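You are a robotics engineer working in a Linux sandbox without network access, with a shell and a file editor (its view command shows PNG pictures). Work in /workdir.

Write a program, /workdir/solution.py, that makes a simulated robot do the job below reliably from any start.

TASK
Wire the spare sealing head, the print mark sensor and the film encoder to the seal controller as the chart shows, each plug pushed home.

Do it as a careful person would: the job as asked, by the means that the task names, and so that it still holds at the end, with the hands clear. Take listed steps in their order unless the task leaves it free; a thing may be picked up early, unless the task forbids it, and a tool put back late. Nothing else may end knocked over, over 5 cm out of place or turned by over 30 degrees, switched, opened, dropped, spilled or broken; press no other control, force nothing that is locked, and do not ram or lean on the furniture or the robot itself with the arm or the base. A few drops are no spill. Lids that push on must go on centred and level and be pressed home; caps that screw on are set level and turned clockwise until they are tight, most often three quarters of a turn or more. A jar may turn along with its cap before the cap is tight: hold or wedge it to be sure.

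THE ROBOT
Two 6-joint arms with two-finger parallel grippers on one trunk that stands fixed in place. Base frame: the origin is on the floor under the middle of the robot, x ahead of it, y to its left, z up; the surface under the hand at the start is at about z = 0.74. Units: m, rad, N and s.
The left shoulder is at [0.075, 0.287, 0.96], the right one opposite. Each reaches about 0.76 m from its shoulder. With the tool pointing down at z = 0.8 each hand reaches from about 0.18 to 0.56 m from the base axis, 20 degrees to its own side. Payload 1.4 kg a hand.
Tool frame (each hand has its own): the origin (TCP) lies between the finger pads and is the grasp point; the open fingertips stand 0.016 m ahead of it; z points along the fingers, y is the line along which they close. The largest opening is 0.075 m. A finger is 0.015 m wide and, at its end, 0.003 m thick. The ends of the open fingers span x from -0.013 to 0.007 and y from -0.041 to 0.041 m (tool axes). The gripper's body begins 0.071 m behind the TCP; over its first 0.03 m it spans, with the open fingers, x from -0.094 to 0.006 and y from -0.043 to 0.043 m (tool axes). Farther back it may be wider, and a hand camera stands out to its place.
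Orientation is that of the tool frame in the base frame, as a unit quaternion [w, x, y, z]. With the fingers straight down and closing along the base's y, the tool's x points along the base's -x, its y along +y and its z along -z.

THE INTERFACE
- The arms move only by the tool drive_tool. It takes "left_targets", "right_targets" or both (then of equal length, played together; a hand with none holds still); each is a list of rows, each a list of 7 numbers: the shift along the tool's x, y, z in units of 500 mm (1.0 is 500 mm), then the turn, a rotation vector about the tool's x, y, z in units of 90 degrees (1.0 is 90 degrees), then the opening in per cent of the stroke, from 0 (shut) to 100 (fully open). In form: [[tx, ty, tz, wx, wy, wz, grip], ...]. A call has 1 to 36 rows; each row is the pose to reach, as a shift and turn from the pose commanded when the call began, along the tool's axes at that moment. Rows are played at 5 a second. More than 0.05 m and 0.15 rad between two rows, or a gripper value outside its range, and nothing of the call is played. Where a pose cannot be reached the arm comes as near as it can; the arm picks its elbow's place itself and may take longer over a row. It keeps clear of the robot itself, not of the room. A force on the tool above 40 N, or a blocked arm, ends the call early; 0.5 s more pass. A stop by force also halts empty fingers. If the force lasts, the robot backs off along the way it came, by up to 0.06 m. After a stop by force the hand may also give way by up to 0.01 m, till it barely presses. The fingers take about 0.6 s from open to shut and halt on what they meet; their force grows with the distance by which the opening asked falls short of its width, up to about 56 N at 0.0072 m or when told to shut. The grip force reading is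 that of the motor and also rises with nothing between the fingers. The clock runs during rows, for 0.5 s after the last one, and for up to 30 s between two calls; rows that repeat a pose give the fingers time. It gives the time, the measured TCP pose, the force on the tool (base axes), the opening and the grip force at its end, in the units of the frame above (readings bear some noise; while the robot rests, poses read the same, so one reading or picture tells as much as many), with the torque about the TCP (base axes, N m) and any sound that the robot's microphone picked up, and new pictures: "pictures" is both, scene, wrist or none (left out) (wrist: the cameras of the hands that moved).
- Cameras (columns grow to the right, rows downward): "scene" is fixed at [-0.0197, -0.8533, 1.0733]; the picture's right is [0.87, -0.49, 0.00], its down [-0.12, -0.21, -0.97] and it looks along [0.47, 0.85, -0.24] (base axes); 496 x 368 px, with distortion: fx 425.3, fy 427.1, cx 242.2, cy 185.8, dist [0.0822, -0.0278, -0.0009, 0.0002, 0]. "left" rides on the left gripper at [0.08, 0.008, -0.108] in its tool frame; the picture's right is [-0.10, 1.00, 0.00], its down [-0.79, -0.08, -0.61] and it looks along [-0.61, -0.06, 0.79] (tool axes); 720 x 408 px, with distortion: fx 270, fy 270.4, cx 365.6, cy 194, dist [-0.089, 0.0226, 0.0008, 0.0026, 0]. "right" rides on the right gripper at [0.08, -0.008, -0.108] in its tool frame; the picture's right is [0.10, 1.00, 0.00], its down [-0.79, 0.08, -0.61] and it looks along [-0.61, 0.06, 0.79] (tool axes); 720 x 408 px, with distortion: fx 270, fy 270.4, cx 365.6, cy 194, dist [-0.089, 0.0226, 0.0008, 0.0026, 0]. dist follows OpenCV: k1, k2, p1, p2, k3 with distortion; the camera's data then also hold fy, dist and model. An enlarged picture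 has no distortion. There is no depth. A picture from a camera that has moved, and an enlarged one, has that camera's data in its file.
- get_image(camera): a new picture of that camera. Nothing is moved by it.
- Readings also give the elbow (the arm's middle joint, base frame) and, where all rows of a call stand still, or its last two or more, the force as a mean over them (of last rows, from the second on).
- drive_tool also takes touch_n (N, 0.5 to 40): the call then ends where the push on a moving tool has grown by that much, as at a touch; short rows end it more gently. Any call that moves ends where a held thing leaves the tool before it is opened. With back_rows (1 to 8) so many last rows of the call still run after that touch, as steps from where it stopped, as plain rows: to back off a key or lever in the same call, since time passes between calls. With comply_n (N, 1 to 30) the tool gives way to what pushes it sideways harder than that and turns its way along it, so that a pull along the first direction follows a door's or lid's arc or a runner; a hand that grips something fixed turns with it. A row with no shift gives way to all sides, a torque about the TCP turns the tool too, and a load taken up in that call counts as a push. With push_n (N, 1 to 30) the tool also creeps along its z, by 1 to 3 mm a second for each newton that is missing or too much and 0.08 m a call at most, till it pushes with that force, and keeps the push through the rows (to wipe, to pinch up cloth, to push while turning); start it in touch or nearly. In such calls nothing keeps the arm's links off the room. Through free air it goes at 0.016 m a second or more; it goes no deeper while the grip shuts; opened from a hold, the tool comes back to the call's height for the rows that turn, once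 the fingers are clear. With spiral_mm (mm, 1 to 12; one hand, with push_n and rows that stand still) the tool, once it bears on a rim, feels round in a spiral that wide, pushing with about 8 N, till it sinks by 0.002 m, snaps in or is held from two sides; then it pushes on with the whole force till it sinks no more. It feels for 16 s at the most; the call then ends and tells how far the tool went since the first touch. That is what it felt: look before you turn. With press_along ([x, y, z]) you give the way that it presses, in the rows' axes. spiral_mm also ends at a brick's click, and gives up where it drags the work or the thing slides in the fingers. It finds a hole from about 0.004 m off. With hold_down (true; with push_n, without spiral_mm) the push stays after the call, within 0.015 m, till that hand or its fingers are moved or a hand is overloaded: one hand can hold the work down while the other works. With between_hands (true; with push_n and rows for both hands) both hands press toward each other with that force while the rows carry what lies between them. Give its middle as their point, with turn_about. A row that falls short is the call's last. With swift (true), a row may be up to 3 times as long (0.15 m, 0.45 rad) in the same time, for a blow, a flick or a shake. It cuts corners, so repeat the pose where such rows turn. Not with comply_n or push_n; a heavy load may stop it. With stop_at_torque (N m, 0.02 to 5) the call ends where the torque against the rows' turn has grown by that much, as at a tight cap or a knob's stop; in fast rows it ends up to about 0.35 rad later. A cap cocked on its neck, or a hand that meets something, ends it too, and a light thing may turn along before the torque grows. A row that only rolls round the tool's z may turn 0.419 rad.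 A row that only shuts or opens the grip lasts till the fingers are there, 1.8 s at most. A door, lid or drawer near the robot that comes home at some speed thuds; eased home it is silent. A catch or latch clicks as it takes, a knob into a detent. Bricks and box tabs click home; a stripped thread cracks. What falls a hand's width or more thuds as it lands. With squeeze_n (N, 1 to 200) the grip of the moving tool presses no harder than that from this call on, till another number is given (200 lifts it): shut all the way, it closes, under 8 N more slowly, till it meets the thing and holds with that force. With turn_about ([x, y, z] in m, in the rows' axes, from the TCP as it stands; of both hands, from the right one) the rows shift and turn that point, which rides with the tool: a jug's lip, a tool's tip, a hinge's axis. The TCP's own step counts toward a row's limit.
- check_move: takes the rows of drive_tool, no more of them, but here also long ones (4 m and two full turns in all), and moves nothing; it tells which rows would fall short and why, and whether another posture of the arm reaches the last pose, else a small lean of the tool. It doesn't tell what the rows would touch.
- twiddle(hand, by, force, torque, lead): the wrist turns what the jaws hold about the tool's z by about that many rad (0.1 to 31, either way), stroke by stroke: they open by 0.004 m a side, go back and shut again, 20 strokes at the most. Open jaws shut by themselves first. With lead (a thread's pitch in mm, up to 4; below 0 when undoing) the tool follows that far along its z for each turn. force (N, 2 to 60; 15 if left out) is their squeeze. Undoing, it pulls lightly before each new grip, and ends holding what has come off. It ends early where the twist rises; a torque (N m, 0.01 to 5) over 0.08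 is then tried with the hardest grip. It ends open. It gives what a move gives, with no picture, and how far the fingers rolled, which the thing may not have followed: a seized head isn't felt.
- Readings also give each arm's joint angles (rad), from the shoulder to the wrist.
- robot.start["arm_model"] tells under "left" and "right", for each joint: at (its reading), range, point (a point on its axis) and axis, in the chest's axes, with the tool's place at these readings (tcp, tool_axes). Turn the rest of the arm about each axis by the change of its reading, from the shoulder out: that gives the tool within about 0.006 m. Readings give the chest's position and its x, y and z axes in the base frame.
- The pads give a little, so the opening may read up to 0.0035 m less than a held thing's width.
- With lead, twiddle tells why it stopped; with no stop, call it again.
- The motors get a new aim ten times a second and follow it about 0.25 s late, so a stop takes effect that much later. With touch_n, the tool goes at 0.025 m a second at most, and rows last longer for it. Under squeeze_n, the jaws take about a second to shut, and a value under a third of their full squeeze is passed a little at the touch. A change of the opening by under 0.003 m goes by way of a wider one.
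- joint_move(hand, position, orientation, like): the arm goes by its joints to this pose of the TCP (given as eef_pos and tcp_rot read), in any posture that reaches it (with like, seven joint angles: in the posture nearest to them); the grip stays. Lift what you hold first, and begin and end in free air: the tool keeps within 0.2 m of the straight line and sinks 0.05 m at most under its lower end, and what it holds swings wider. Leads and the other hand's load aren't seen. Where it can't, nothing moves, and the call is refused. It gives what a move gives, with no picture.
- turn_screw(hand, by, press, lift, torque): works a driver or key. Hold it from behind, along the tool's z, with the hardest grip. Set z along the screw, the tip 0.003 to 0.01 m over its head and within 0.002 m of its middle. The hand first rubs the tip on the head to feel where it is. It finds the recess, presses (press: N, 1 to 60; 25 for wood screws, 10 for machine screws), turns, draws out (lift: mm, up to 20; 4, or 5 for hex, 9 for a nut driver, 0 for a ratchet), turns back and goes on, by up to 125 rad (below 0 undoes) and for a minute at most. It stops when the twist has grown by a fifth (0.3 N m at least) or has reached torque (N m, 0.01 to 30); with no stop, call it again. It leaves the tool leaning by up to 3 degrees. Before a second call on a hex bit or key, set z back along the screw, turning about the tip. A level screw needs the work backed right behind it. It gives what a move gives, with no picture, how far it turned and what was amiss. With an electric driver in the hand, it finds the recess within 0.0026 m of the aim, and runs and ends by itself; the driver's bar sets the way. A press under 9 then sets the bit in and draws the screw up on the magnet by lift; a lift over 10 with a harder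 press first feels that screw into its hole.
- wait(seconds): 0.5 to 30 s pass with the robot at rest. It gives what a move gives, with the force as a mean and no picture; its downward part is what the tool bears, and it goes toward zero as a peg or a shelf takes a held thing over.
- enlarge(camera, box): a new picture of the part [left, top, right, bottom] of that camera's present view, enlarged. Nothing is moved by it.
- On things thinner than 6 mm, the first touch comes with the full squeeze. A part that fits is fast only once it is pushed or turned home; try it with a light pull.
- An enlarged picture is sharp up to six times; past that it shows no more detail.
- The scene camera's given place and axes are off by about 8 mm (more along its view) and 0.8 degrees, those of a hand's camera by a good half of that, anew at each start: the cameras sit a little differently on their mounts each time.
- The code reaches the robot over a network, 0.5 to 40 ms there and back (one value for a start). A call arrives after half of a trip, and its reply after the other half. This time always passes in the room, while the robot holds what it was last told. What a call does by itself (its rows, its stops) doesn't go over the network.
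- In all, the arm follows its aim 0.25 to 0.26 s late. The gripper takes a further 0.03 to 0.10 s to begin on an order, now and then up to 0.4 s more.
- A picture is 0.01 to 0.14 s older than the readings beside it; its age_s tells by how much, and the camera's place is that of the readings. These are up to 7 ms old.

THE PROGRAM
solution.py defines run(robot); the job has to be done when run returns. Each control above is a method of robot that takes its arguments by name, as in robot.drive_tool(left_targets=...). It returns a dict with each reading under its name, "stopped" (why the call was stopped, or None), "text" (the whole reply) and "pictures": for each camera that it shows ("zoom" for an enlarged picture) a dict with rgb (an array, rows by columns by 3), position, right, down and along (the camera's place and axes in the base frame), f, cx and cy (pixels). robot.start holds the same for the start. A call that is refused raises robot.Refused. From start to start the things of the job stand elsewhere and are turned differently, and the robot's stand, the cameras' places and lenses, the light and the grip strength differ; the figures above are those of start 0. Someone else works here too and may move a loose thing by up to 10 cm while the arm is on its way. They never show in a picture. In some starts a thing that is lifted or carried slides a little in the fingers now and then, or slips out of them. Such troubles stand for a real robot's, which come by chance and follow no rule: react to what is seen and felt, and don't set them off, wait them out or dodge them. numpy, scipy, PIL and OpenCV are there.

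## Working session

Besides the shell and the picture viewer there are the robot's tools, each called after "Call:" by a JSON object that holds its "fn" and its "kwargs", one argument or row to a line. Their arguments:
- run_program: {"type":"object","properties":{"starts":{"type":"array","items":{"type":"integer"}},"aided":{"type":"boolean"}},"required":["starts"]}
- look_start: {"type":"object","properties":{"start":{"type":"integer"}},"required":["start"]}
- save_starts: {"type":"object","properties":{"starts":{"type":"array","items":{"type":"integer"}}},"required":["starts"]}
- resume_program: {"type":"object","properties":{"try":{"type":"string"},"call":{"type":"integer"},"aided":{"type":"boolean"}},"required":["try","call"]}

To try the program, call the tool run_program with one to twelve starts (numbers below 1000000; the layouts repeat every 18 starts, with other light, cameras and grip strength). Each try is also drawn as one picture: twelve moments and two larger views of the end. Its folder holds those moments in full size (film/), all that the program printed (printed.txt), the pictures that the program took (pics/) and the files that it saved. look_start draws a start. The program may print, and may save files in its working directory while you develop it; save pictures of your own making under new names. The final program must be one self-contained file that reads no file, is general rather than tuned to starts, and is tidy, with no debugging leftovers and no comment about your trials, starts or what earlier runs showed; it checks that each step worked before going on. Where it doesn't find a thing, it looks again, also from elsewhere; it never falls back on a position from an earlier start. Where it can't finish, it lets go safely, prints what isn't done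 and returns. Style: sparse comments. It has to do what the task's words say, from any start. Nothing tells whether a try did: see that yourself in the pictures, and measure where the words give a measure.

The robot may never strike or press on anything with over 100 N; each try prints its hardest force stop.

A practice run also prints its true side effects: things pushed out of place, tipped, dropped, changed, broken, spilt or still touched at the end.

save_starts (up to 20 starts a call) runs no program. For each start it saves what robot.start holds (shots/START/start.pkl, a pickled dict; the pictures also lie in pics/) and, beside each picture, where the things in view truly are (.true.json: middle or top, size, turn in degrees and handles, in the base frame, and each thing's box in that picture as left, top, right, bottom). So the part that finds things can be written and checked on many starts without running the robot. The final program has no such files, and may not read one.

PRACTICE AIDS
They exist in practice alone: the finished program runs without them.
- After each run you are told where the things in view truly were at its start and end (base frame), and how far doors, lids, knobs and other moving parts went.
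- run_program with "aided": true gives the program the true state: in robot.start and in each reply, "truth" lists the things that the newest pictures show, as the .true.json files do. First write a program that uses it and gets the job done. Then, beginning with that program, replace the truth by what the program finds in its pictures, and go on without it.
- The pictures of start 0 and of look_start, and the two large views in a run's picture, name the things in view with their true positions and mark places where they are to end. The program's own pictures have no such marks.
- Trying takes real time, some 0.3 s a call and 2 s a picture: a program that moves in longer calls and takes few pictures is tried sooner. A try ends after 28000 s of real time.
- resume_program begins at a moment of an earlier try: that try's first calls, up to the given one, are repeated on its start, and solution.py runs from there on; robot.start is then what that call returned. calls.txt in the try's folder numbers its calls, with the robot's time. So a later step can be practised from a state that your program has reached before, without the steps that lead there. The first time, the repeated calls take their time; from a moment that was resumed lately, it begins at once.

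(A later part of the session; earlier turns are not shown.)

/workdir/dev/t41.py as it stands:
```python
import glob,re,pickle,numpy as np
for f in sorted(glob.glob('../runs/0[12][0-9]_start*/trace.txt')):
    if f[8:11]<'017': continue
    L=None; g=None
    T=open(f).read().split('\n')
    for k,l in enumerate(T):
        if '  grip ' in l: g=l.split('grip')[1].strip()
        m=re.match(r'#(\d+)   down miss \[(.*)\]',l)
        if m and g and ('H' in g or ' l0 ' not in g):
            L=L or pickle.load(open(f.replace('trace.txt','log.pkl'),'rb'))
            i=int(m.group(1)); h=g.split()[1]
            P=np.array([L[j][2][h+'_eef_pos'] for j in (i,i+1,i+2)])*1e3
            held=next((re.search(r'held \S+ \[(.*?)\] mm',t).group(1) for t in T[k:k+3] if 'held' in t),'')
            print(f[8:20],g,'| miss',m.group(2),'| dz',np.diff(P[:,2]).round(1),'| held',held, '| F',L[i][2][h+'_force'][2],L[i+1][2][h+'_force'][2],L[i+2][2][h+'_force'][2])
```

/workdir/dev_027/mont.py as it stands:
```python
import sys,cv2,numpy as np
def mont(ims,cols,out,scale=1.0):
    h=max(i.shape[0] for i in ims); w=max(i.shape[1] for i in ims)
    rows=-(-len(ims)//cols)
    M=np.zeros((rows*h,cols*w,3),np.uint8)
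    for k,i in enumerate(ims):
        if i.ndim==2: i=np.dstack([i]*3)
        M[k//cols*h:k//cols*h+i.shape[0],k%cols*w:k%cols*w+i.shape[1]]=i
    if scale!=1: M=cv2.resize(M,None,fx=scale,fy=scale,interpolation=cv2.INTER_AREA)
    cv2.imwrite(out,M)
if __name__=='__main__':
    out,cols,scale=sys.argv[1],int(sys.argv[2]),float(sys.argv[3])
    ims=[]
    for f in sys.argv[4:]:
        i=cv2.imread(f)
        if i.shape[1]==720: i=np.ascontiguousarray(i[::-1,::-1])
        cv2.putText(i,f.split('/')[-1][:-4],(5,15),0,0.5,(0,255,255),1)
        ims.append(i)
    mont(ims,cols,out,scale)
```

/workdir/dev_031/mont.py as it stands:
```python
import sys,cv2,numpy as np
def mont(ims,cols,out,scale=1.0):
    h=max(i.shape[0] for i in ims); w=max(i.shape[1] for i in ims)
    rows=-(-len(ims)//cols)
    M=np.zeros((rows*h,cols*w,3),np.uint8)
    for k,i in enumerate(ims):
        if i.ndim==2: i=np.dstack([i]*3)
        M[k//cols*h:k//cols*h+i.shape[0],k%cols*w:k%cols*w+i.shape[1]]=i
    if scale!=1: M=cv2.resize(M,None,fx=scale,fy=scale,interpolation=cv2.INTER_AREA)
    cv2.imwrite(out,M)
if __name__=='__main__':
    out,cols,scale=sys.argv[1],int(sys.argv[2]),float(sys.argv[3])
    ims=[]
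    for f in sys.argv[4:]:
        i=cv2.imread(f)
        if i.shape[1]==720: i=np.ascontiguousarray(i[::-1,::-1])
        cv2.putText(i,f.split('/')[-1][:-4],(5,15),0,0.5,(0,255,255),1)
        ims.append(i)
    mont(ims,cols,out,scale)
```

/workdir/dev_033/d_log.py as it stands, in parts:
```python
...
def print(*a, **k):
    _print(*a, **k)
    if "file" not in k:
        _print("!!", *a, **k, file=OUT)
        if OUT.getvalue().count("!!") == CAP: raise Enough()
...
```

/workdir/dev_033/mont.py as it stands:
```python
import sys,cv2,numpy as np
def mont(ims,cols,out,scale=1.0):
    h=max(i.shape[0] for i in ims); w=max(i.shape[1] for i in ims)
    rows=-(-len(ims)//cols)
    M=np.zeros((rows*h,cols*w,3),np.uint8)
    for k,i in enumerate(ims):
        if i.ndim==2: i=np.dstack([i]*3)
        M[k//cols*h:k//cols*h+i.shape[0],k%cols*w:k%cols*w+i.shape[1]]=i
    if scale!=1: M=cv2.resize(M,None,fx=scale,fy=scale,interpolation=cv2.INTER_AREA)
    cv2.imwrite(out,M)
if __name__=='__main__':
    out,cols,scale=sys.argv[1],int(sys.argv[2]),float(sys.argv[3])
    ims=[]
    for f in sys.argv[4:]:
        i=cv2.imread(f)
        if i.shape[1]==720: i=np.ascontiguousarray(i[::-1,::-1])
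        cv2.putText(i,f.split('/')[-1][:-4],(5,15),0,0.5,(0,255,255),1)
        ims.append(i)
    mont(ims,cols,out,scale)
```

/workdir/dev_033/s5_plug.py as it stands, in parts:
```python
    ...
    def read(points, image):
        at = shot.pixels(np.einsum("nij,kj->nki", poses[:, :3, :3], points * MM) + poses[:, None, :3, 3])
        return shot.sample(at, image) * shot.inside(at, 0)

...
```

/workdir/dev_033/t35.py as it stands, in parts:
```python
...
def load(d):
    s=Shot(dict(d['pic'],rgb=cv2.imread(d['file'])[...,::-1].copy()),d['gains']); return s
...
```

```bash
cd /workdir/dev; python t41.py | cut -c1-200 | tail -90; cat pw.py; ls ../runs/033_start70143 ../runs/033_start70143/pics | head -60
```

```text
021_start84/ 0.3 right y0 l9 t30  31 | miss -0.5  0.1 -1.8 | dz [ 0.7 42.7] | held  | F -0.3 1.2 -1.5
021_start84/ 0.9 left y0 l0 t30 H50 | miss -0.9 -2.  -3.2 | dz [-5.2  0.4] | held 2.  0.1 3.1 | F -0.2 0.8 -0.6
021_start95/ 1.0 left y0 l0 t30 H50 | miss -0.5  0.6 -3.5 | dz [-3.6 -0.4] | held  | F 0.0 0.7 1.3
022_start120 0.7 left y0 l9 t30  32 | miss -1.2 -0.8 -3.9 | dz [-4.7  2.3] | held -0.5 -0.4  1.4 | F 0.3 -0.2 0.4
022_start120 0.6 left y0 l9 t30  26 | miss -0.7  1.  -1.8 | dz [ 0.2 43.6] | held  0.2 -0.3 -3.2 | F -0.1 4.0 -0.6
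022_start120 0.5 right y0 l-9 t30  32 | miss -1.2  0.  -1.6 | dz [-0.1 45.7] | held -1.   0.3 -1.5 | F 0.4 2.8 0.8
022_start153 0.6 right y12 l9 t30  34 | miss -1.1  0.7 -2.3 | dz [-2.2  0.4] | held  | F 0.8 1.4 1.7
022_start153 0.6 right y0 l-9 t30  32 | miss -0.3  0.3 -1.5 | dz [-0.2 44.1] | held  1.1  0.4 -3.  | F 1.0 3.2 0.0
022_start156 0.3 right y0 l9 t30  31 | miss -0.9  0.5 -2.9 | dz [-2.7 -0.4] | held  | F -0.3 0.3 -0.6
022_start169 1.2 right y0 l9 t30 H32 | miss -2.3  0.4 -3.7 | dz [-4.3 -0.1] | held  | F -0.2 0.4 2.2
022_start169 0.9 right y0 l0 t30 H31 | miss -1.4  0.9 -3.  | dz [-4.1 -0.5] | held  | F 0.8 0.4 0.9
022_start169 0.9 right y0 l0 t30 H31 | miss -2.2  1.3 -2.4 | dz [-2.8  0.1] | held 1.9 0.2 0.3 | F -0.3 0.3 0.1
022_start184 0.6 right y12 l9 t30  34 | miss -0.6 -1.8 -2.7 | dz [-2.2 -0.4] | held  | F 0.7 0.8 -0.5
022_start230 0.7 left y-12 l-9 t30  35 | miss  1.  -0.2 -2.1 | dz [ 0.4 42.2] | held  | F 0.3 2.7 -0.1
022_start230 0.9 left y0 l0 t30 H32 | miss -0.1  0.6 -1.5 | dz [-0.5 44.4] | held -0.1 -0.3 -1.9 | F 0.0 0.3 -0.5
022_start230 0.9 left y0 l0 t30 H50 | miss -2.8 -0.2 -4.7 | dz [-5.8 -0.3] | held  1.1 -0.   1.9 | F -0.6 0.2 -0.1
022_start230 0.3 right y0 l9 t30  31 | miss -1.6 -0.1 -0.5 | dz [ 0.5 42.7] | held  | F 0.6 1.3 -1.1
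022_start230 0.3 right y0 l-9 t30  32 | miss -1.3 -1.4 -1.3 | dz [ 0.6 41.6] | held -1.7  0.5 -0.2 | F 5.5 4.3 -1.7
022_start341 0.3 left y0 l-9 t30  32 | miss -0.6  0.7 -2.4 | dz [-2.  -0.4] | held  | F 0.5 1.3 1.3
022_start341 1.4 right y12 l-9 t10  34 | miss -0.3 -0.4 -1.6 | dz [-0.1 43.4] | held  | F 0.4 0.0 -0.8
022_start341 0.3 right y0 l-9 t30  32 | miss -0.2 -0.2 -0.6 | dz [-0.1 44.1] | held  1.2 -0.3 -0.2 | F -0.3 -0.2 -0.1
022_start451 0.5 left y0 l9 t30  26 | miss -1.3 -0.8 -4.7 | dz [-5.6  0.2] | held  1.8 -0.8  0.3 | F 0.7 0.4 0.8
022_start451 0.3 right y0 l-9 t30  32 | miss -0.  -1.1 -1.2 | dz [-0.1 45.3] | held  1.6 -0.7 -0.9 | F 1.4 0.7 -0.7
022_start561 3.2 left y0 l18 t30  26 | miss -0.5  1.5 -6.9 | dz [-7.3  4.7] | held  0.  -0.4 -3.  | F 0.9 3.7 0.1
022_start561 1.6 right y12 l-9 t10  35 | miss -1.6 -0.5 -2.  | dz [-2.4  0.4] | held  | F 0.1 1.5 2.0
022_start671 0.9 left y0 l0 t30 H32 | miss -1.1  0.4 -3.1 | dz [-1.9 -1. ] | held  1.9 -1.2 -1.6 | F 1.2 0.6 1.4
022_start671 0.3 right y0 l9 t30  31 | miss -1.2 -0.2 -2.3 | dz [-2.3  0.2] | held  | F -0.1 0.5 3.0
023_start120 0.7 right y12 l9 t30  35 | miss -1.  -1.1 -2.5 | dz [-1.7 -0.2] | held -0.4  0.1 -0.4 | F 1.5 -0.1 0.2
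023_start120 0.9 left y0 l0 t30 H50 | miss -3.9 -1.4 -3.1 | dz [-2.5 -0.4] | held -1.   0.  -0.1 | F 0.0 0.6 0.3
023_start120 0.5 right y0 l-9 t30  32 | miss -7.2 -0.5 -0.6 | dz [0.1 0.1] | held -1.9  0.1  0.4 | F 3.8 2.0 4.5
023_start120 0.9 left y0 l0 t30 H32 | miss -7.5  1.2 -4.4 | dz [-5.  -0.1] | held -1.  -0.4  0.6 | F 0.7 0.0 1.6
023_start156 0.3 right y0 l9 t30  31 | miss -0.8  0.4 -3.2 | dz [-3.2  0.1] | held  | F -0.5 0.7 1.6
023_start156 1.3 right y12 l0 t30 H53 | miss -1.3  2.2  0.1 | dz [-0.4  0.1] | held 2.4 0.  2.2 | F 0.2 0.1 2.0
023_start156 1.6 right y-12 l-18 t30  34 | miss -14.8   0.4  -3.1 | dz [-1.3  0.8] | held 2.5 0.2 1.4 | F -0.2 0.1 1.0
023_start156 0.3 right y0 l-9 t30  32 | miss -6.8  0.2 -0.9 | dz [0.1 1.2] | held -2.   0.  -1.1 | F 3.6 1.1 -0.6
023_start201 0.7 left y-12 l-9 t30  35 | miss -1.6  0.8 -1.1 | dz [ 0.3 43.7] | held  | F -1.0 2.7 -0.1
023_start201 0.5 right y0 l9 t30  31 | miss  0.1 -0.4 -2.9 | dz [-3.7  0.8] | held  | F -0.3 -0.3 0.2
023_start201 0.9 left y0 l0 t30 H50 | miss -7.6  0.6 -3.4 | dz [-3.5  0. ] | held  2.2 -0.   0.8 | F -0.4 -0.4 0.2
023_start201 0.3 right y0 l9 t30  32 | miss -0.  -0.2  0.4 | dz [-0.2 41. ] | held  0.5 -0.2  0.  | F -0.1 0.9 -0.8
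023_start201 0.3 right y0 l-9 t30  32 | miss -5.4 -0.2 -1.6 | dz [-2.  -0.1] | held -0.1  0.2 -1.6 | F -0.1 -0.4 0.6
023_start214 0.9 left y0 l0 t30 H32 | miss -6.5  4.2 -5.1 | dz [-5.  -0.2] | held  0.  -0.  -1.3 | F 1.4 0.3 0.1
023_start227 0.5 left y0 l9 t30  26 | miss -0.9 -0.5 -4.4 | dz [-6.2  0.8] | held 1.3 0.2 0.  | F 0.1 0.2 0.0
023_start227 0.3 right y0 l-9 t30  32 | miss -5.3 -0.8  0.8 | dz [1. 1.] | held  0.3  0.3 -1.1 | F 1.7 0.1 2.8
023_start240 0.9 left y0 l0 t30 H50 | miss -1.1  0.4 -1.5 | dz [-0.8 34.7] | held -1.2 -0.2 -0.4 | F -0.4 1.3 -0.8
023_start240 0.5 right y0 l-9 t30  32 | miss  3.1  5.3 -5.5 | dz [-6.8  1.3] | held  | F 0.1 -0.1 2.1
023_start240 0.4 right y0 l9 t30  32 | miss  0.9  6.6 -2.9 | dz [-3.7  0.4] | held  3.  -0.4  0.5 | F 0.3 2.0 1.8
023_start253 0.7 right y12 l9 t30  35 | miss -1.  -0.3 -3.2 | dz [-3.8  1.9] | held  | F 0.2 1.8 -0.1
023_start253 0.9 left y0 l0 t30 H50 | miss  0.7  1.1 -3.1 | dz [-4.  -0.4] | held -2.5  0.   1.2 | F -0.8 0.7 1.3
023_start253 0.9 left y-12 l9 t30  29 | miss -2.2 -1.7 -4.2 | dz [-5.4  0.6] | held 0.8 0.1 1.7 | F 0.0 1.6 0.4
023_start253 0.3 right y0 l9 t30  32 | miss -0.8  0.4 -1.2 | dz [ 0.1 43. ] | held  0.6 -0.2  1.  | F 0.2 0.6 -0.3
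023_start253 0.5 right y0 l-9 t30  32 | miss -6.7 -0.4 -0.6 | dz [-0.5  0.3] | held -0.   0.3  0.1 | F -0.9 1.8 3.6
023_start266 0.9 left y0 l0 t30 H32 | miss -1.  -0.4 -2.  | dz [ 0.2 41.2] | held -0.2  0.  -3.1 | F 0.0 -0.5 -0.6
023_start266 0.3 right y0 l9 t30  31 | miss -4.8  6.1 -4.6 | dz [-4.9  0.1] | held  | F 0.3 2.6 0.9
023_start266 0.9 right y0 l0 t30 H31 | miss -7.6  6.3 -2.4 | dz [-2.6 -1.6] | held  3.8 -0.1  1.  | F 0.0 0.4 -0.1
023_start279 0.6 right y12 l9 t30  34 | miss -0.3 -0.2 -2.  | dz [ 0.1 42.9] | held  | F 0.2 2.3 0.4
023_start279 0.7 right y-12 l-9 t30  35 | miss -6.  -0.  -0.8 | dz [-1.6  0.4] | held  1.4 -0.  -1.  | F 1.2 -0.1 3.4
023_start292 0.6 right y12 l9 t30  34 | miss -0.6 -0.9 -3.5 | dz [-3.2 -0.2] | held  | F -0.9 2.5 1.7
023_start292 0.3 right y0 l-9 t30  32 | miss  -6.6  -5.5 -13.9 | dz [-13.4  -0.1] | held  | F 23.9 3.3 0.7
023_start561 3.9 left y0 l18 t30  26 | miss  1.1  1.4 -3.6 | dz [-3.5  8.4] | held -0.3  0.  -3.3 | F 0.5 -0.2 0.3
023_start561 1.6 right y12 l-9 t10  35 | miss -4.6 -0.5 -5.8 | dz [-6.3 -0.8] | held  | F -0.1 3.1 0.5
025_start201 0.7 left y-12 l-9 t30  35 | miss -1.1  0.1 -1.5 | dz [-0.7 42.8] | held  | F 0.3 3.1 0.0
025_start201 0.9 left y0 l0 t30 H32 | miss -0.4  1.9 -3.3 | dz [-4.   0.4] | held 0.2 0.3 1.3 | F 0.3 -0.2 2.9
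025_start201 0.9 left y0 l0 t30 H50 | miss -1.5  0.3 -2.7 | dz [-3.   0.2] | held 2.  0.1 0.3 | F -0.1 1.6 2.1
025_start201 0.6 right y0 l9 t30  31 | miss  0.8  0.3 -2.3 | dz [-0.2 40.8] | held  | F 0.2 1.0 -0.2
025_start201 0.3 right y0 l-9 t30  32 | miss -0.8 -0.4 -1.1 | dz [-1.  44.8] | held  1.6  0.1 -0.5 | F 0.4 0.2 0.4
025_start240 0.9 left y0 l0 t30 H50 | miss -4.5  1.6 -5.2 | dz [-6.6 -0.9] | held  0.5 -0.1  3.1 | F -0.3 0.8 -0.4
025_start240 0.5 right y0 l-9 t30  32 | miss -1.8  0.8 -1.3 | dz [-0.5 44.4] | held  | F 0.3 0.6 -0.5
025_start240 0.3 right y0 l9 t30  32 | miss -2.3  2.2 -0.7 | dz [-0.6  1.1] | held  1.2 -0.2 -1.  | F 1.0 3.0 5.5
025_start240 0.7 right y-12 l-9 t30  35 | miss -2.4  0.5 -2.2 | dz [-2.4  0.4] | held  0.7  0.3 -0.5 | F 0.0 4.9 4.9
025_start253 0.7 right y12 l9 t30  35 | miss -0.5  0.  -3.2 | dz [-3.7  0.7] | held  2.  -0.3  0.  | F 0.2 0.6 3.3
025_start253 0.9 left y0 l0 t30 H50 | miss -1.  -0.6 -0.3 | dz [ 0.4 39.6] | held  2.6 -0.3 -2.3 | F 0.7 0.8 -0.9
025_start253 0.5 right y0 l-9 t30  32 | miss -0.9  1.1 -0.3 | dz [ 1.1 42.3] | held -2.2  0.1 -1.6 | F 1.8 6.4 -0.5
025_start266 0.9 left y0 l0 t30 H32 | miss -0.9  0.1 -2.5 | dz [-2.5  0.5] | held -0.2 -0.1 -2.  | F -0.2 -0.2 0.1
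025_start266 0.3 right y0 l9 t30  31 | miss -0.8 -0.4 -2.9 | dz [-2.7  0.6] | held  | F 0.5 -0.3 3.4
025_start292 0.6 right y12 l9 t30  34 | miss -0.8 -0.6 -3.4 | dz [-3.4  0. ] | held  | F 0.0 2.1 0.6
025_start306 1.7 left y12 l9 t30 H35 | miss -1.1  1.3 -4.3 | dz [-3.6 -2. ] | held  0.5 -0.1  1.3 | F -0.3 -0.3 1.8
025_start306 0.3 left y0 l-9 t30  32 | miss -0.7  1.  -2.3 | dz [-0.4  0.1] | held -1.2  0.  -0.2 | F -0.7 1.8 3.1
025_start306 0.3 right y0 l9 t30  31 | miss -1.   0.2 -0.8 | dz [ 0.  40.9] | held  | F 0.9 2.2 -0.5
025_start306 0.3 right y0 l-9 t30  32 | miss -0.3 -1.4 -0.5 | dz [-0.2 43.7] | held  2.9 -0.1 -1.4 | F -1.1 2.8 -0.2
025_start325 3.2 left y12 l9 t30  35 | miss -1.8  1.7 -5.8 | dz [-7.2  1.6] | held -1.2 -0.1 -1.9 | F 0.7 2.5 -0.8
025_start325 0.9 left y0 l0 t30 H50 | miss -1.2  0.2 -3.2 | dz [-4.  -0.2] | held -1.3  0.  -0.8 | F 0.9 0.3 -1.1
025_start325 0.6 right y0 l-9 t30  32 | miss -0.6  1.3 -1.7 | dz [ 0.1 45.2] | held -1.3  0.   0.  | F 0.3 -0.1 -0.1
025_start344 0.3 left y0 l-9 t30  32 | miss -2.4 -0.2 -1.9 | dz [-3.   0.4] | held  | F 1.2 1.5 1.0
025_start344 0.3 right y0 l-9 t30  32 | miss  0.3 -0.8 -1.2 | dz [-0.1 43.8] | held  0.6 -0.  -1.5 | F 1.4 2.8 0.2
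025_start387 0.6 right y12 l9 t30  34 | miss -0.6  0.2 -1.7 | dz [ 0.2 44.5] | held  | F 1.6 1.2 -0.6
025_start387 0.6 right y0 l-9 t30  32 | miss -0.3  0.2  0.  | dz [ 1.2 44.5] | held  0.2  0.1 -1.5 | F 0.5 5.3 -0.4
025_start409 2.8 left y0 l18 t30  26 | miss  0.3  0.3 -6.4 | dz [-6.8  2.5] | held -0.9 -0.2 -0.4 | F 0.2 0.6 1.8
025_start409 1.6 right y12 l-9 t10  35 | miss -1.8 -1.1 -1.3 | dz [ 0. 42.] | held  | F 0.0 2.7 0.2
025_start429 3.1 left y24 l0 t30 H59 | miss -1.3  2.5 -7.2 | dz [-12.    0.3] | held  7.8 -3.7  5.7 | F 0.3 -0.1 0.1
025_start429 10.9 right y-24 l-9 t30 H39 | miss   0.1   0.7 -22.8 | dz [-27.   -2.8] | held  | F 9.7 3.0 4.2
"""pw.py RUN COLS SCALE names... : montage of pictures by file number"""
import sys,glob,cv2,numpy as np
from mont import mont
ims=[]
for a in sys.argv[4:]:
    f=glob.glob(f'/workdir/runs/{sys.argv[1]}/pics/{int(a):03d}_*.png')[0]
    im=np.ascontiguousarray(cv2.imread(f)[::-1,::-1])
    if im.shape[1]!=720: im=cv2.resize(im,(720,408),interpolation=cv2.INTER_AREA)
    cv2.putText(im,f.split('/')[-1][:-4],(5,15),0,0.5,(0,255,255),1); ims.append(im)
mont(ims,int(sys.argv[2]),'/workdir/my/m.png',float(sys.argv[3]))
../runs/033_start70143:
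calls.txt
film
film.png
pics
printed.txt
solution.py

../runs/033_start70143/pics:
000_left.json
000_left.png
000_right.json
000_right.png
000_scene.json
000_scene.png
002_left.json
002_left.png
003_zoom.json
003_zoom.png
005_left.json
005_left.png
006_zoom.json
006_zoom.png
007_zoom.json
007_zoom.png
010_right.json
010_right.png
011_zoom.json
011_zoom.png
013_right.json
013_right.png
014_zoom.json
014_zoom.png
015_zoom.json
015_zoom.png
019_left.json
019_left.png
020_right.json
020_right.png
024_left.json
024_left.png
025_zoom.json
025_zoom.png
038_left.json
038_left.png
039_right.json
039_right.png
042_right.json
042_right.png
043_zoom.json
043_zoom.png
051_left.json
051_left.png
052_zoom.json
052_zoom.png
071_left.json
071_left.png
072_right.json
072_right.png
076_left.json
```

```bash
cd /workdir; sed -n 70,125p runs/033_start70143/calls.txt | cut -c1-170; cat runs/033_start70143/printed.txt
```

```text
70 154.6 s enlarge
71 156.4 s drive_tool
72 157.1 s drive_tool
73 157.9 s drive_tool
74 158.7 s drive_tool
75 159.4 s drive_tool
76 159.5 s get_image
77 159.6 s enlarge
78 161.4 s drive_tool
79 162.4 s drive_tool
80 163.3 s drive_tool
81 164.4 s drive_tool
82 168.4 s drive_tool
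83 168.4 s get_image
84 168.5 s enlarge
85 171.0 s drive_tool
86 172.3 s drive_tool
87 174.8 s drive_tool
88 174.8 s get_image
89 180.3 s get_image
90 192.4 s drive_tool
91 196.7 s drive_tool
92 196.8 s get_image
93 198.5 s enlarge
94 202.5 s drive_tool
95 203.3 s drive_tool
96 204.8 s drive_tool
97 206.2 s drive_tool
98 206.3 s get_image
99 206.4 s enlarge
100 211.5 s drive_tool
101 211.5 s get_image
102 211.6 s enlarge
103 213.5 s drive_tool
104 214.3 s drive_tool
105 215.0 s drive_tool
106 215.8 s drive_tool
107 216.6 s drive_tool
108 216.6 s get_image
109 216.7 s enlarge
110 218.8 s drive_tool
111 219.8 s drive_tool
112 220.6 s drive_tool
113 221.5 s drive_tool
114 225.3 s drive_tool
115 225.3 s get_image
116 225.4 s enlarge
117 231.7 s drive_tool
118 231.7 s get_image
119 231.8 s enlarge
120 234.8 s drive_tool
121 236.1 s drive_tool
122 238.5 s drive_tool
123 241.3 s drive_tool
124 241.4 s get_image
125 244.8 s get_image
Not done: the blue plug is not home in the controller.
Not done: the blue plug is not home in the encoder.
```

```bash
cd /workdir/dev; python pw.py 033_start70143 2 1.0 88 92 93 98 99 101; cat ../runs/033_start70143/pics/093_zoom.json | head -30
```

```text
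Traceback (most recent call last):
  File "/workdir/dev/pw.py", line 6, in <module>
    f=glob.glob(f'/workdir/runs/{sys.argv[1]}/pics/{int(a):03d}_*.png')[0]
      ~~~~~~~~~~~~~~~~~~~~~~~~~~~~~~~~~~~~~~~~~~~~~~~~~~~~~~~~~~~~~~~~~^^^
IndexError: list index out of range
cat: ../runs/033_start70143/pics/093_zoom.json: No such file or directory
```

View /workdir/my/m.png

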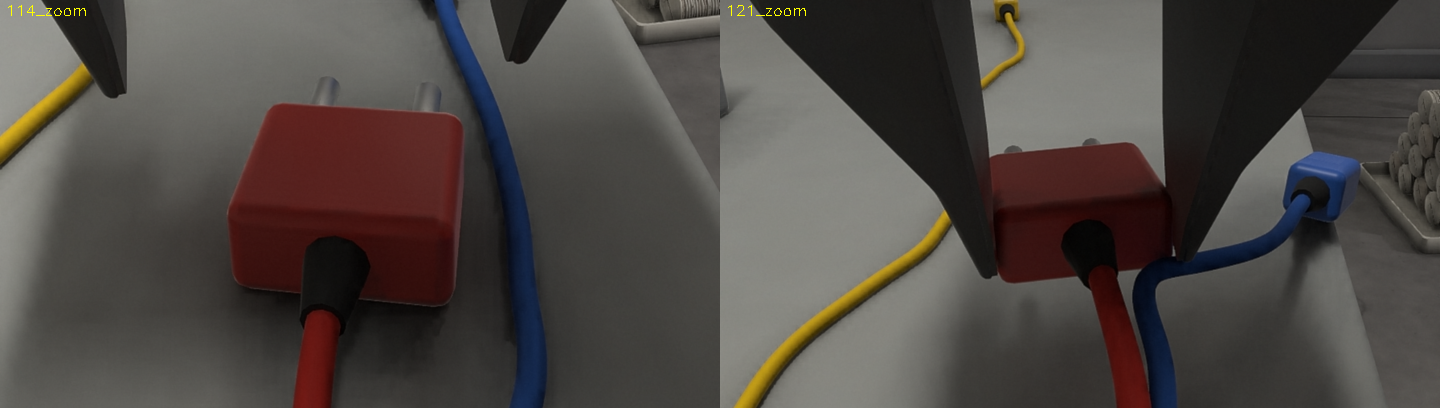

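```bash
cd /workdir/dev; ls ../runs/033_start70143/pics | grep png | sed -n 28,60p | tr '\n' ' '; python pw.py 033_start70143 2 1.0 109 113 114 120 121 123
```

```text
083_left.png 084_zoom.png 086_left.png 087_zoom.png 094_left.png 095_zoom.png 102_left.png 103_zoom.png 107_left.png 108_right.png 113_left.png 114_zoom.png 120_left.png 121_zoom.png 123_left.png 124_zoom.png 131_left.png 132_zoom.png 138_left.png 139_zoom.png 142_left.png 143_zoom.png 148_left.png 149_right.png 152_left.png 156_right.png 159_left.png 163_right.png 166_left.png 170_right.png 174_left.png 175_zoom.png 180_left.png Traceback (most recent call last):
  File "/workdir/dev/pw.py", line 6, in <module>
    f=glob.glob(f'/workdir/runs/{sys.argv[1]}/pics/{int(a):03d}_*.png')[0]
      ~~~~~~~~~~~~~~~~~~~~~~~~~~~~~~~~~~~~~~~~~~~~~~~~~~~~~~~~~~~~~~~~~^^^
IndexError: list index out of range
```

```bash
cd /workdir/dev; python pw.py 033_start70143 2 1.0 107 113 114 120 121 123; sed -n 100,125p ../runs/033_start70143/calls.txt | head -3; grep -n "^11[0-9]\|^10[0-9]" ../runs/033_start70143/calls.txt | head -30; cat ../runs/033_start70143/pics/113_left.json
```

```text
100 211.5 s drive_tool
101 211.5 s get_image
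102 211.6 s enlarge
100:100 211.5 s drive_tool
101:101 211.5 s get_image
102:102 211.6 s enlarge
103:103 213.5 s drive_tool
104:104 214.3 s drive_tool
105:105 215.0 s drive_tool
106:106 215.8 s drive_tool
107:107 216.6 s drive_tool
108:108 216.6 s get_image
109:109 216.7 s enlarge
110:110 218.8 s drive_tool
111:111 219.8 s drive_tool
112:112 220.6 s drive_tool
113:113 221.5 s drive_tool
114:114 225.3 s drive_tool
115:115 225.3 s get_image
116:116 225.4 s enlarge
117:117 231.7 s drive_tool
118:118 231.7 s get_image
119:119 231.8 s enlarge
{"position": [0.3298, -0.1118, 0.8524], "right": [0.9974, 0.028, 0.0662], "down": [-0.0515, -0.3649, 0.9296], "along": [0.0503, -0.9306, -0.3624], "f": 270.0, "cx": 365.6, "cy": 194.0, "fy": 270.4, "dist": [-0.089, 0.0226, 0.0008, 0.0026, 0], "model": "radial", "age_s": 0.091}
```

View /workdir/my/m.png

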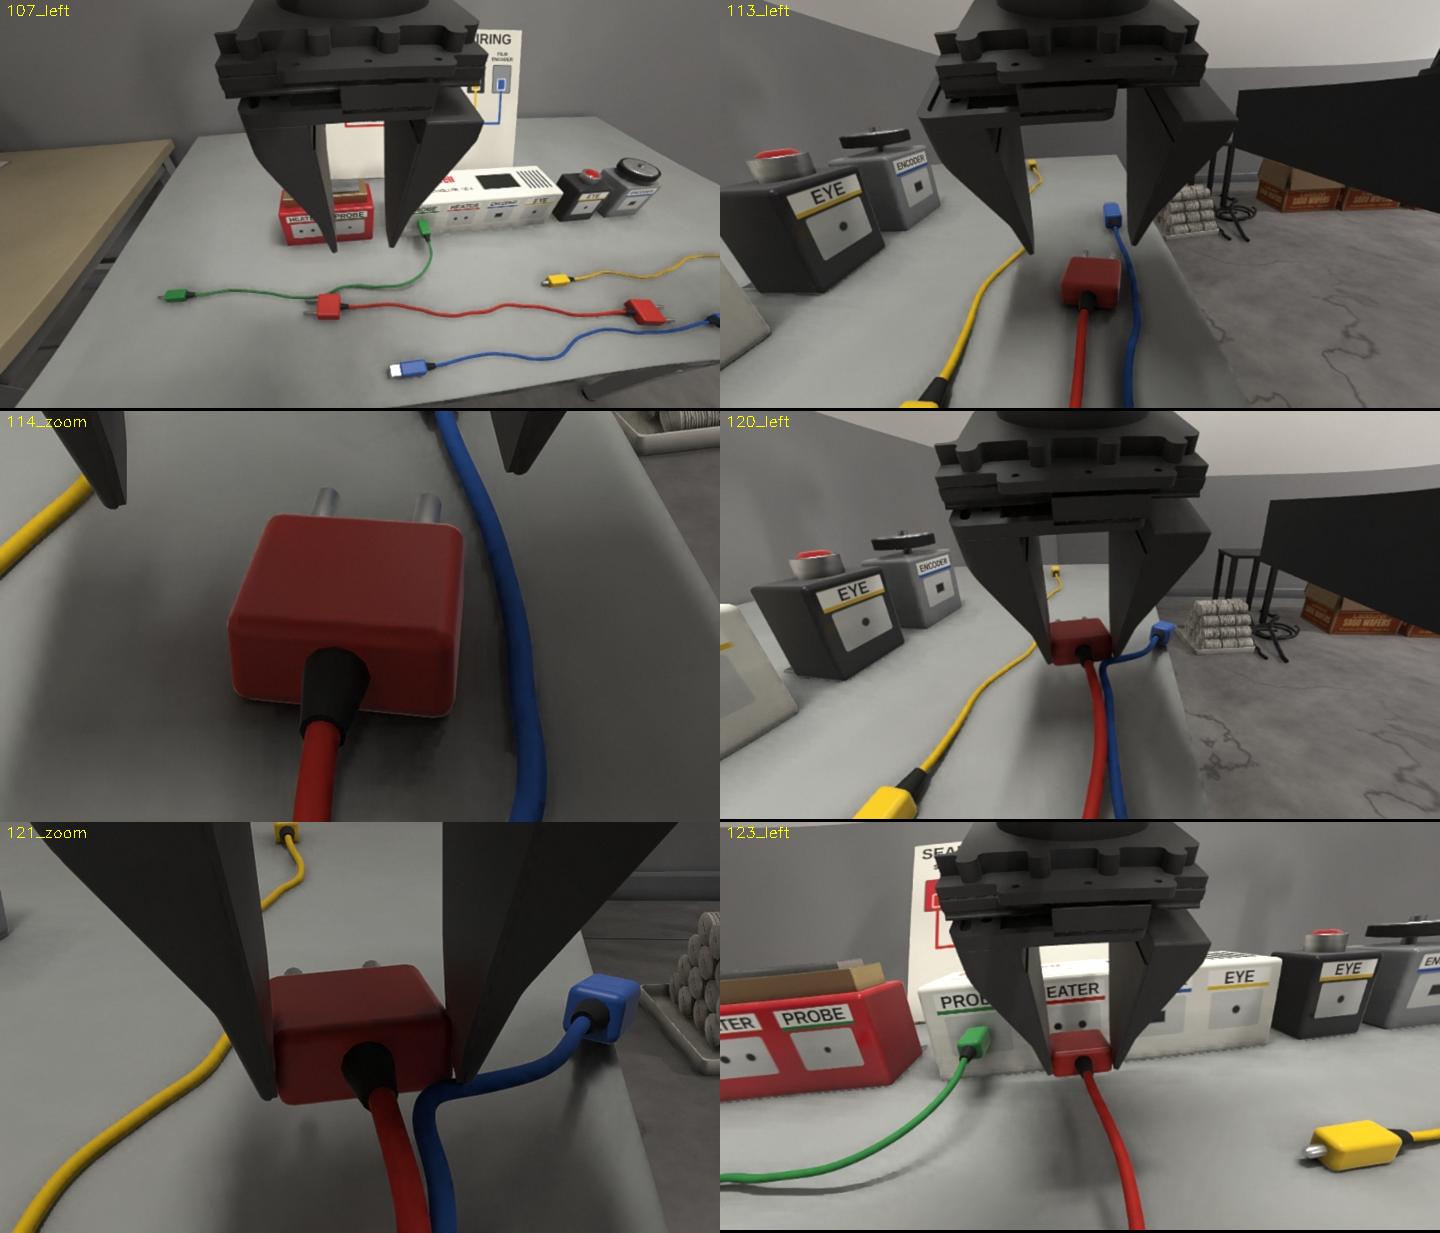

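```bash
cd /workdir; grep -h "  width" runs/0[12][0-9]_start*/trace.txt runs/03*_start*/trace.txt 2>/dev/null | awk '{print $3}' | sort -n | uniq -c | awk '{printf "%s:%s ",$2,$1}'; echo; for r in 021_start33 025_start429; do echo == $r; grep -n -B3 -A6 "y24 l0 t30 H" runs/$r/trace.txt | cut -c1-170; done; ls -d runs/*_start* | awk -F'start' '{ if ($2%18==15) print $0}'
```

```text
-34.0:8 -16.0:19 -15.0:3 -9.0:1 -3.1:1 -2.7:1 -1.4:13 -1.3:18 -1.2:82 -1.1:179 -1.0:331 -0.9:203 -0.8:85 -0.7:26 -0.6:14 -0.5:3 -0.4:4 -0.3:1 -0.2:3 0.2:2 1.0:1 1.7:1 
== 021_start33
32-#85 survey y(120,-87,84) b(207,-286,-90) b(212,167,90) r(184,-181,-96) r(120,266,84) y(76,-537,-66) g(86,491,90) 
33-#85 STEP connect 35 t=147
34-#89   close 0.91 1 [ 2.5 -3.6  0.3] mm [ 0.1  0.5 -3.4] deg
35:#89   grip 3.1 left y24 l0 t30 H59
36-#90   down miss [-0.6  1.9 -5.5]
37-#92   width -0.5
38-#95     held 0.60 [13.3  1.3  5.4] mm [-2.6 -0.8  2.9] deg#95   hold [-41.1   0.4  10.5] mm [ 2.5  0.8 -2.9] deg room 17.7
39-#98     held 0.60 [-0.5 -0.4  0.4] mm [ 1.   0.7 -0.7] deg#98  rig tip [-18.5  -2.1   1.5] [ 0.6  1.  -1.3]
40-#98   hold [-40.8   0.4   9.6] mm [ 1.6  0.  -2.1] deg room 17.8
41-#103     held 0.60 [-0.  -0.1  0.1] mm [ 0.2 -0.1 -0.3] deg#103  rig tip [-3.4 -1.1  1. ] [ 0.1 -0.5 -0.2]
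== 025_start429
40-#114 survey b(207,-285,-90) b(213,167,90) y(120,-83,90) r(120,267,84) r(186,-183,-96) y(78,-535,-72) g(94,477,72) 
41-#114 STEP connect 35 t=162
42-#118   close 0.88 1 [-1.1 -1.5  0.1] mm [-0.1  0.3 -3.5] deg
43:#118   grip 3.1 left y24 l0 t30 H59
44-#119   down miss [-1.3  2.5 -7.2]
45-#121   width 1.0
46-#124     held 0.56 [ 7.8 -3.7  5.7] mm [ 2.  -1.2 -8.9] deg#124   hold [-35.7  -1.6  10.5] mm [-2.   1.2  8.9] deg room 10.4
47-#127     held 0.71 [ 2.5  1.5 -0.2] mm [-2.1  0.6  3.8] deg#127  rig tip [-16.2   1.8  -0.4] [-1.7  0.9  3.3]
48-#127   hold [-38.4  -0.9  10.2] mm [0.  0.6 5.1] deg room 14.3
49-#134     held 0.65 [0.1 0.1 0. ] mm [-0.1 -0.1  0.2] deg#134  rig tip [-1.7  2.1 -1.7] [ 0.2 -0.3  0.5]
runs/006_start15
runs/017_start15
runs/019_start15
runs/021_start33
runs/025_start429
runs/027_start5289
runs/027_start90015
runs/031_start60045
runs/033_start70143
```

```bash
cd /workdir/dev; cat > t42.py <<'E'
import glob,re,pickle,numpy as np
rows=[]
for f in sorted(glob.glob('../runs/02[0-9]_start*/trace.txt')):
    L=None; g=None
    T=open(f).read().split('\n')
    for k,l in enumerate(T):
        if '  grip ' in l: g=l.split('grip')[1].strip()
        m=re.match(r'#(\d+)   down miss \[(.*)\]',l)
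        if m and g:
            miss=np.array(m.group(2).split(),float)
            if np.linalg.norm(miss)<=2.5: continue
            L=L or pickle.load(open(f.replace('trace.txt','log.pkl'),'rb'))
            i=int(m.group(1)); h=g.split()[1]
            if h not in('left','right') or h+'_targets' not in L[i][1]: h='left' if 'left_targets' in L[i][1] else 'right'
            P=np.array([L[j][2][h+'_eef_pos'] for j in (i,i+1,i+2)])*1e3
            rows.append((miss[2],(P[1]-P[0])[2],(P[2]-P[0])[2],'H' in g,f[8:22],g))
R=np.array([r[:4] for r in rows],float)
for lo,hi in((-30,-8),(-8,-6),(-6,-5),(-5,-4),(-4,-3),(-3,-2),(-2,0)):
  for H in (0,1):
    s=(R[:,0]>=lo)&(R[:,0]<hi)&(R[:,3]==H)
    if s.any(): o=R[s,1]-R[s,0]; print(lo,hi,'H' if H else ' ',s.sum(),'overshoot mean %.1f min %.1f max %.1f'%(o.mean(),o.min(),o.max()))
E
python t42.py
```

```text
-30 -8   15 overshoot mean 2.2 min -2.8 max 14.6
-30 -8 H 1 overshoot mean -4.2 min -4.2 max -4.2
-8 -6   12 overshoot mean -0.3 min -1.8 max 2.3
-8 -6 H 2 overshoot mean -5.1 min -5.3 max -4.8
-6 -5   16 overshoot mean -1.3 min -2.1 max -0.4
-6 -5 H 3 overshoot mean -2.4 min -5.9 max 0.1
-5 -4   30 overshoot mean -0.8 min -1.9 max 1.1
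-5 -4 H 5 overshoot mean -0.7 min -2.1 max 0.7
-4 -3   69 overshoot mean -0.4 min -2.1 max 2.9
-4 -3 H 10 overshoot mean 0.0 min -2.0 max 3.6
-3 -2   155 overshoot mean -0.3 min -1.9 max 2.9
-3 -2 H 7 overshoot mean -0.7 min -2.1 max 0.0
-2 0   65 overshoot mean -0.3 min -1.6 max 1.3
-2 0 H 2 overshoot mean -1.0 min -1.1 max -1.0
```

```bash
cd /workdir; grep -n "^PLUGS" -A4 dev/s[0-9]*.py; grep -E -B3 -A2 "  width (0\.|1\.|-0\.[0-5])" runs/0[12][0-9]_start*/trace.txt | cut -c6-190
```

```text
dev/s5_plug.py:6:PLUGS = {"red": (32, 34, 16, 19), "green": (32, 16, 14, 14), "blue": (32, 16, 15, 13), "yellow": (32, 15, 15, 10),
dev/s5_plug.py-7-         "cable": (32, 6, 6, 0)}
dev/s5_plug.py-8-ROUNDING = 3 * MM
dev/s5_plug.py-9-SLEEVE = (12.0, 4.9, 3.2)
dev/s5_plug.py-10-
015_start8/trace.txt-#175   close 0.84 1 [-2.6  1.3 -0.2] mm [-0.3  0.8  1.4] deg
015_start8/trace.txt-#175   grip 3.4 y-12 l-27 t30  29
015_start8/trace.txt-#176   down miss [-0.9  0.1 -1.9]
015_start8/trace.txt:#177   width -0.2
015_start8/trace.txt-#180     held 0.49 [-1.3  2.2 -2.5] mm [ 9.2 -2.6  3.8] deg#180   hold [-23.9   2.2  18.2] mm [-9.3  2.7 -3.8] deg room 1.4
015_start8/trace.txt-!! The blue lead: the plug sits badly in the fingers.

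017_start15/trace.txt-#85   close 0.77 1 [ 4.   1.9 -0.4] mm [-0.6 -0.2  2. ] deg
017_start15/trace.txt-#85   grip 1.6 left y-12 l-18 t30  35
017_start15/trace.txt-#86   down miss [-2.4  1.8 -4.4]
017_start15/trace.txt:#88   width 0.2
017_start15/trace.txt-#89     press [0] tip 3.0 snap
017_start15/trace.txt-#90     press [-5] tip -14.6 snap

017_start7/trace.txt-#341   grip 0.5 right y-12 l0 t30  34
017_start7/trace.txt-#342   down miss [-2.8 -1.2 -3.2]
017_start7/trace.txt-#344    trouble ['stopped in row 1 (right hand): the force on the tool passed its limit at 40 N (the readings are from after the stop); the commanded pose is now th
017_start7/trace.txt:#344   width 1.7
017_start7/trace.txt-!! Setback: the fingers did not close on the plug alone.
017_start7/trace.txt-#349 survey y(132,-75,72) b(110,-405,-84) y(160,-525,-84) 

018_start17/trace.txt-#22   close 0.79 1 [-4.2 -0.3  0.1] mm [-0.1  0.8 -1.9] deg
018_start17/trace.txt-#22   grip 0.8 left y12 l9 t30  35
018_start17/trace.txt-#23   down miss [-2.2  0.3 -7.4]
018_start17/trace.txt:#25   width -0.5
018_start17/trace.txt-#28     held 0.61 [ 2.8 -0.4 -1.2] mm [-4.1  0.6 -0.6] deg#28   hold [-31.   -0.8  13.6] mm [ 3.9 -0.7  0.6] deg room 9.8
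018_start17/trace.txt-#31     held 0.63 [ 0.1  0.1 -0.2] mm [-0.   0.2 -0.1] deg#31  rig 643 tip [-15.   -3.6   2.7] [-0.5 -0.2 -0.6]

018_start3/trace.txt-#55   close 0.82 1 [-1.1 -0.6 -0.9] mm [ 0.2  0.6 -3. ] deg
018_start3/trace.txt-#55   grip 0.1 left y0 l0 t30  50
018_start3/trace.txt-#56   down miss [-1.4  2.3 -3.9]
018_start3/trace.txt:#58   width -0.4
018_start3/trace.txt-#61     held 0.78 [0.9 0.4 0. ] mm [-0.1  3.1  1.1] deg#61   hold [-29.4   0.1   8.8] mm [ 0.1 -3.1 -1. ] deg room 8.8
018_start3/trace.txt-#64     held 0.68 [-0.1 -0.1 -0. ] mm [ 0.2  0.2 -0.3] deg#64  rig 298 tip [-18.7   0.7  -1.2] [ 0.3  0.7 -0.3]

018_start7/trace.txt-#282   close 0.79 1 [-3.4  2.4 -0. ] mm [0.6 0.7 2.9] deg
018_start7/trace.txt-#282   grip 3.2 right y0 l18 t30  26
018_start7/trace.txt-#283   down miss [-0.5 -0.6 -2.3]
018_start7/trace.txt:#284   width -0.4
018_start7/trace.txt-#287     held 0.40 [-4.4 -1.  -3.9] mm [-3.5  1.5  0.5] deg#287   hold [-24.1   0.1  16.7] mm [ 3.5 -1.5 -0.3] deg room 4.4
018_start7/trace.txt-#290     held 0.50 [-0.2 -0.1 -0.5] mm [-0.1  0.6 -0.1] deg#290  rig 532 tip [-15.6  -2.1   0.3] [-0.7  0.5  0.1]

019_start15/trace.txt-#53   close 0.89 1 [ 5.5 -9.6  5.4] mm [-0.1 -0.2 -4. ] deg
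019_start15/trace.txt-#53   grip 4.0 left y12 l9 t30  53
019_start15/trace.txt-#54   down miss [ 0.6  0.5 -4.1]
019_start15/trace.txt:#56   width -0.4
019_start15/trace.txt-#59     held 0.67 [ 5.3 -0.6 -0.5] mm [-7.4 -1.4 -0.6] deg#59   hold [-33.   -1.6  14.3] mm [7.3 1.3 0.6] deg room 10.4
019_start15/trace.txt-#62     held 0.56 [-0.1 -0.  -0.7] mm [ 5.4 -1.6 -0.6] deg#62  rig 634 tip [-17.1  -5.    0.2] [ 5.4 -1.4 -1.3]

019_start8/trace.txt-#416   grip 8.9 left y-156 l27 t30  33
019_start8/trace.txt-#420   close 0.84 1 [-0.2  0.4  1. ] mm [ 0.1  1.  -0. ] deg
019_start8/trace.txt-#421   down miss [-0.8  0.6 -3. ]
019_start8/trace.txt:#423   width 0.2
019_start8/trace.txt-#424     press [0] tip -4.9 snap
019_start8/trace.txt-#431 survey g(79,378,78) 

020_start2/trace.txt-#121   close 0.84 1 [-4.4  2.3 -0. ] mm [-0.4  1.1  3.2] deg
020_start2/trace.txt-#121   grip 7.8 left y0 l-27 t10  26
020_start2/trace.txt-#122   down miss [-0.5 -0.8 -2.7]
020_start2/trace.txt:#124   width -0.3
020_start2/trace.txt-#125     press [0] tip 20.9 snap
020_start2/trace.txt-#126     press [-5] tip 2.9 snap

020_start8/trace.txt-#81   close 0.77 1 [-3.5  2.5  0. ] mm [-0.3 -0.   3.8] deg
020_start8/trace.txt-#81   grip 3.2 left y-12 l-27 t30  29
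020_start8/trace.txt-#82   down miss [-0.5 -0.4 -1.9]
020_start8/trace.txt:#83   width -0.5
020_start8/trace.txt-#84     press [0] tip 63.8 
020_start8/trace.txt-#85     press [-5] tip 46.5 

021_start33/trace.txt-#89   close 0.91 1 [ 2.5 -3.6  0.3] mm [ 0.1  0.5 -3.4] deg
021_start33/trace.txt-#89   grip 3.1 left y24 l0 t30 H59
021_start33/trace.txt-#90   down miss [-0.6  1.9 -5.5]
021_start33/trace.txt:#92   width -0.5
021_start33/trace.txt-#95     held 0.60 [13.3  1.3  5.4] mm [-2.6 -0.8  2.9] deg#95   hold [-41.1   0.4  10.5] mm [ 2.5  0.8 -2.9] deg room 17.7
021_start33/trace.txt-#98     held 0.60 [-0.5 -0.4  0.4] mm [ 1.   0.7 -0.7] deg#98  rig tip [-18.5  -2.1   1.5] [ 0.6  1.  -1.3]

023_start156/trace.txt-#92   close 0.87 1 [-0.2 -2.5 -0.3] mm [ 0.2  0.4 -5. ] deg
023_start156/trace.txt-#92   grip 1.3 right y12 l0 t30 H53
023_start156/trace.txt-#93   down miss [-1.3  2.2  0.1]
023_start156/trace.txt:#95   width -0.4
023_start156/trace.txt-#98     held 0.54 [2.4 0.  2.2] mm [ 1.9  1.4 -0.7] deg#98   hold [-30.7   0.   12.5] mm [-2.  -1.4  0.7] deg room 10.0
023_start156/trace.txt-#101     held 0.43 [ 0.1 -0.1 -0.1] mm [ 0.3  0.6 -0.3] deg#101  rig tip [-16.6  -5.2  -5.5] [-1.3  1.1 -0.6]

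023_start214/trace.txt-#69   close 0.81 1 [ 2.6 -1.3  3.8] mm [-0.5  0.4 -1.2] deg
023_start214/trace.txt-#69   grip 0.0 left y0 l0 t30  50
023_start214/trace.txt-#70   down miss [-10.9  -0.  -11.9]
023_start214/trace.txt:#72   width -0.2
023_start214/trace.txt-#75     held 0.72 [5.9 1.5 1.5] mm [-0.7 -1.5  3.6] deg#75   hold [-33.7   0.5   9.8] mm [ 0.7  1.5 -3.6] deg room 9.5
023_start214/trace.txt-#78     held 0.66 [-0.4  0.   0.1] mm [ 0.4  0.3 -0.1] deg#78  rig tip [-9.9 -0.7  4.6] [ 0.4 -1.1  0. ]

025_start325/trace.txt-#21   close 0.85 1 [-6.3  8.1 -6. ] mm [0.2 0.3 7. ] deg
025_start325/trace.txt-#21   grip 0.4 left y-12 l0 t30  53
025_start325/trace.txt-#22   down miss [ 0.7 -1.1 -2.2]
025_start325/trace.txt:#24   width -0.2
025_start325/trace.txt-#32 survey y(126,200,90) y(110,-253,-84) b(134,-342,-78) b(208,106,96) r(139,82,-108) g(27,-128,-72) r(79,534,78) g(102,318,90) doubt
025_start325/trace.txt-#38 survey y(126,202,90) y(109,-252,-84) b(134,-344,-78) r(136,83,-108) b(207,107,96) g(28,-129,-78) r(78,534,78) g(102,314,-102) 

025_start429/trace.txt-#118   close 0.88 1 [-1.1 -1.5  0.1] mm [-0.1  0.3 -3.5] deg
025_start429/trace.txt-#118   grip 3.1 left y24 l0 t30 H59
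025_start429/trace.txt-#119   down miss [-1.3  2.5 -7.2]
025_start429/trace.txt:#121   width 1.0
025_start429/trace.txt-#124     held 0.56 [ 7.8 -3.7  5.7] mm [ 2.  -1.2 -8.9] deg#124   hold [-35.7  -1.6  10.5] mm [-2.   1.2  8.9] deg room 10.4
025_start429/trace.txt-#127     held 0.71 [ 2.5  1.5 -0.2] mm [-2.1  0.6  3.8] deg#127  rig tip [-16.2   1.8  -0.4] [-1.7  0.9  3.3]
```

```bash
cd /workdir; grep -H . runs/033_start*/printed.txt runs/031_start*/printed.txt runs/02[67]_start*/printed.txt | cut -c1-160
```

```text
runs/033_start70021/printed.txt:Setback: the socket is not seen.
runs/033_start70062/printed.txt:Setback: the socket is not seen.
runs/033_start70103/printed.txt:Setback: the plug does not go in.
runs/033_start70143/printed.txt:Not done: the blue plug is not home in the controller.
runs/033_start70143/printed.txt:Not done: the blue plug is not home in the encoder.
runs/031_start60209/printed.txt:Setback: there is no room to take the plug.
runs/031_start60209/printed.txt:Setback: there is no room to take the cable.
runs/031_start60209/printed.txt:Setback: there is no room to take the plug.
runs/031_start60209/printed.txt:Setback: the plug does not go in.
runs/026_start5061/printed.txt:Setback: the socket is not seen.
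runs/027_start5232/printed.txt:Setback: there is no room to take the plug.
runs/027_start5232/printed.txt:Setback: the plug is not where it was seen.
runs/027_start5232/printed.txt:Setback: the plug is not where it was seen.
runs/027_start5232/printed.txt:Setback: there is no room to take the plug.
runs/027_start5232/printed.txt:Setback: there is no room to take the plug.
runs/027_start5232/printed.txt:Setback: there is no room to take the plug.
runs/027_start5232/printed.txt:Not done: the yellow plug is not home in the controller.
runs/027_start5289/printed.txt:Setback: the plug does not go in.
runs/027_start720002/printed.txt:Setback: the plug sits badly in the fingers.
runs/027_start90015/printed.txt:Setback: the plug does not go in.
```

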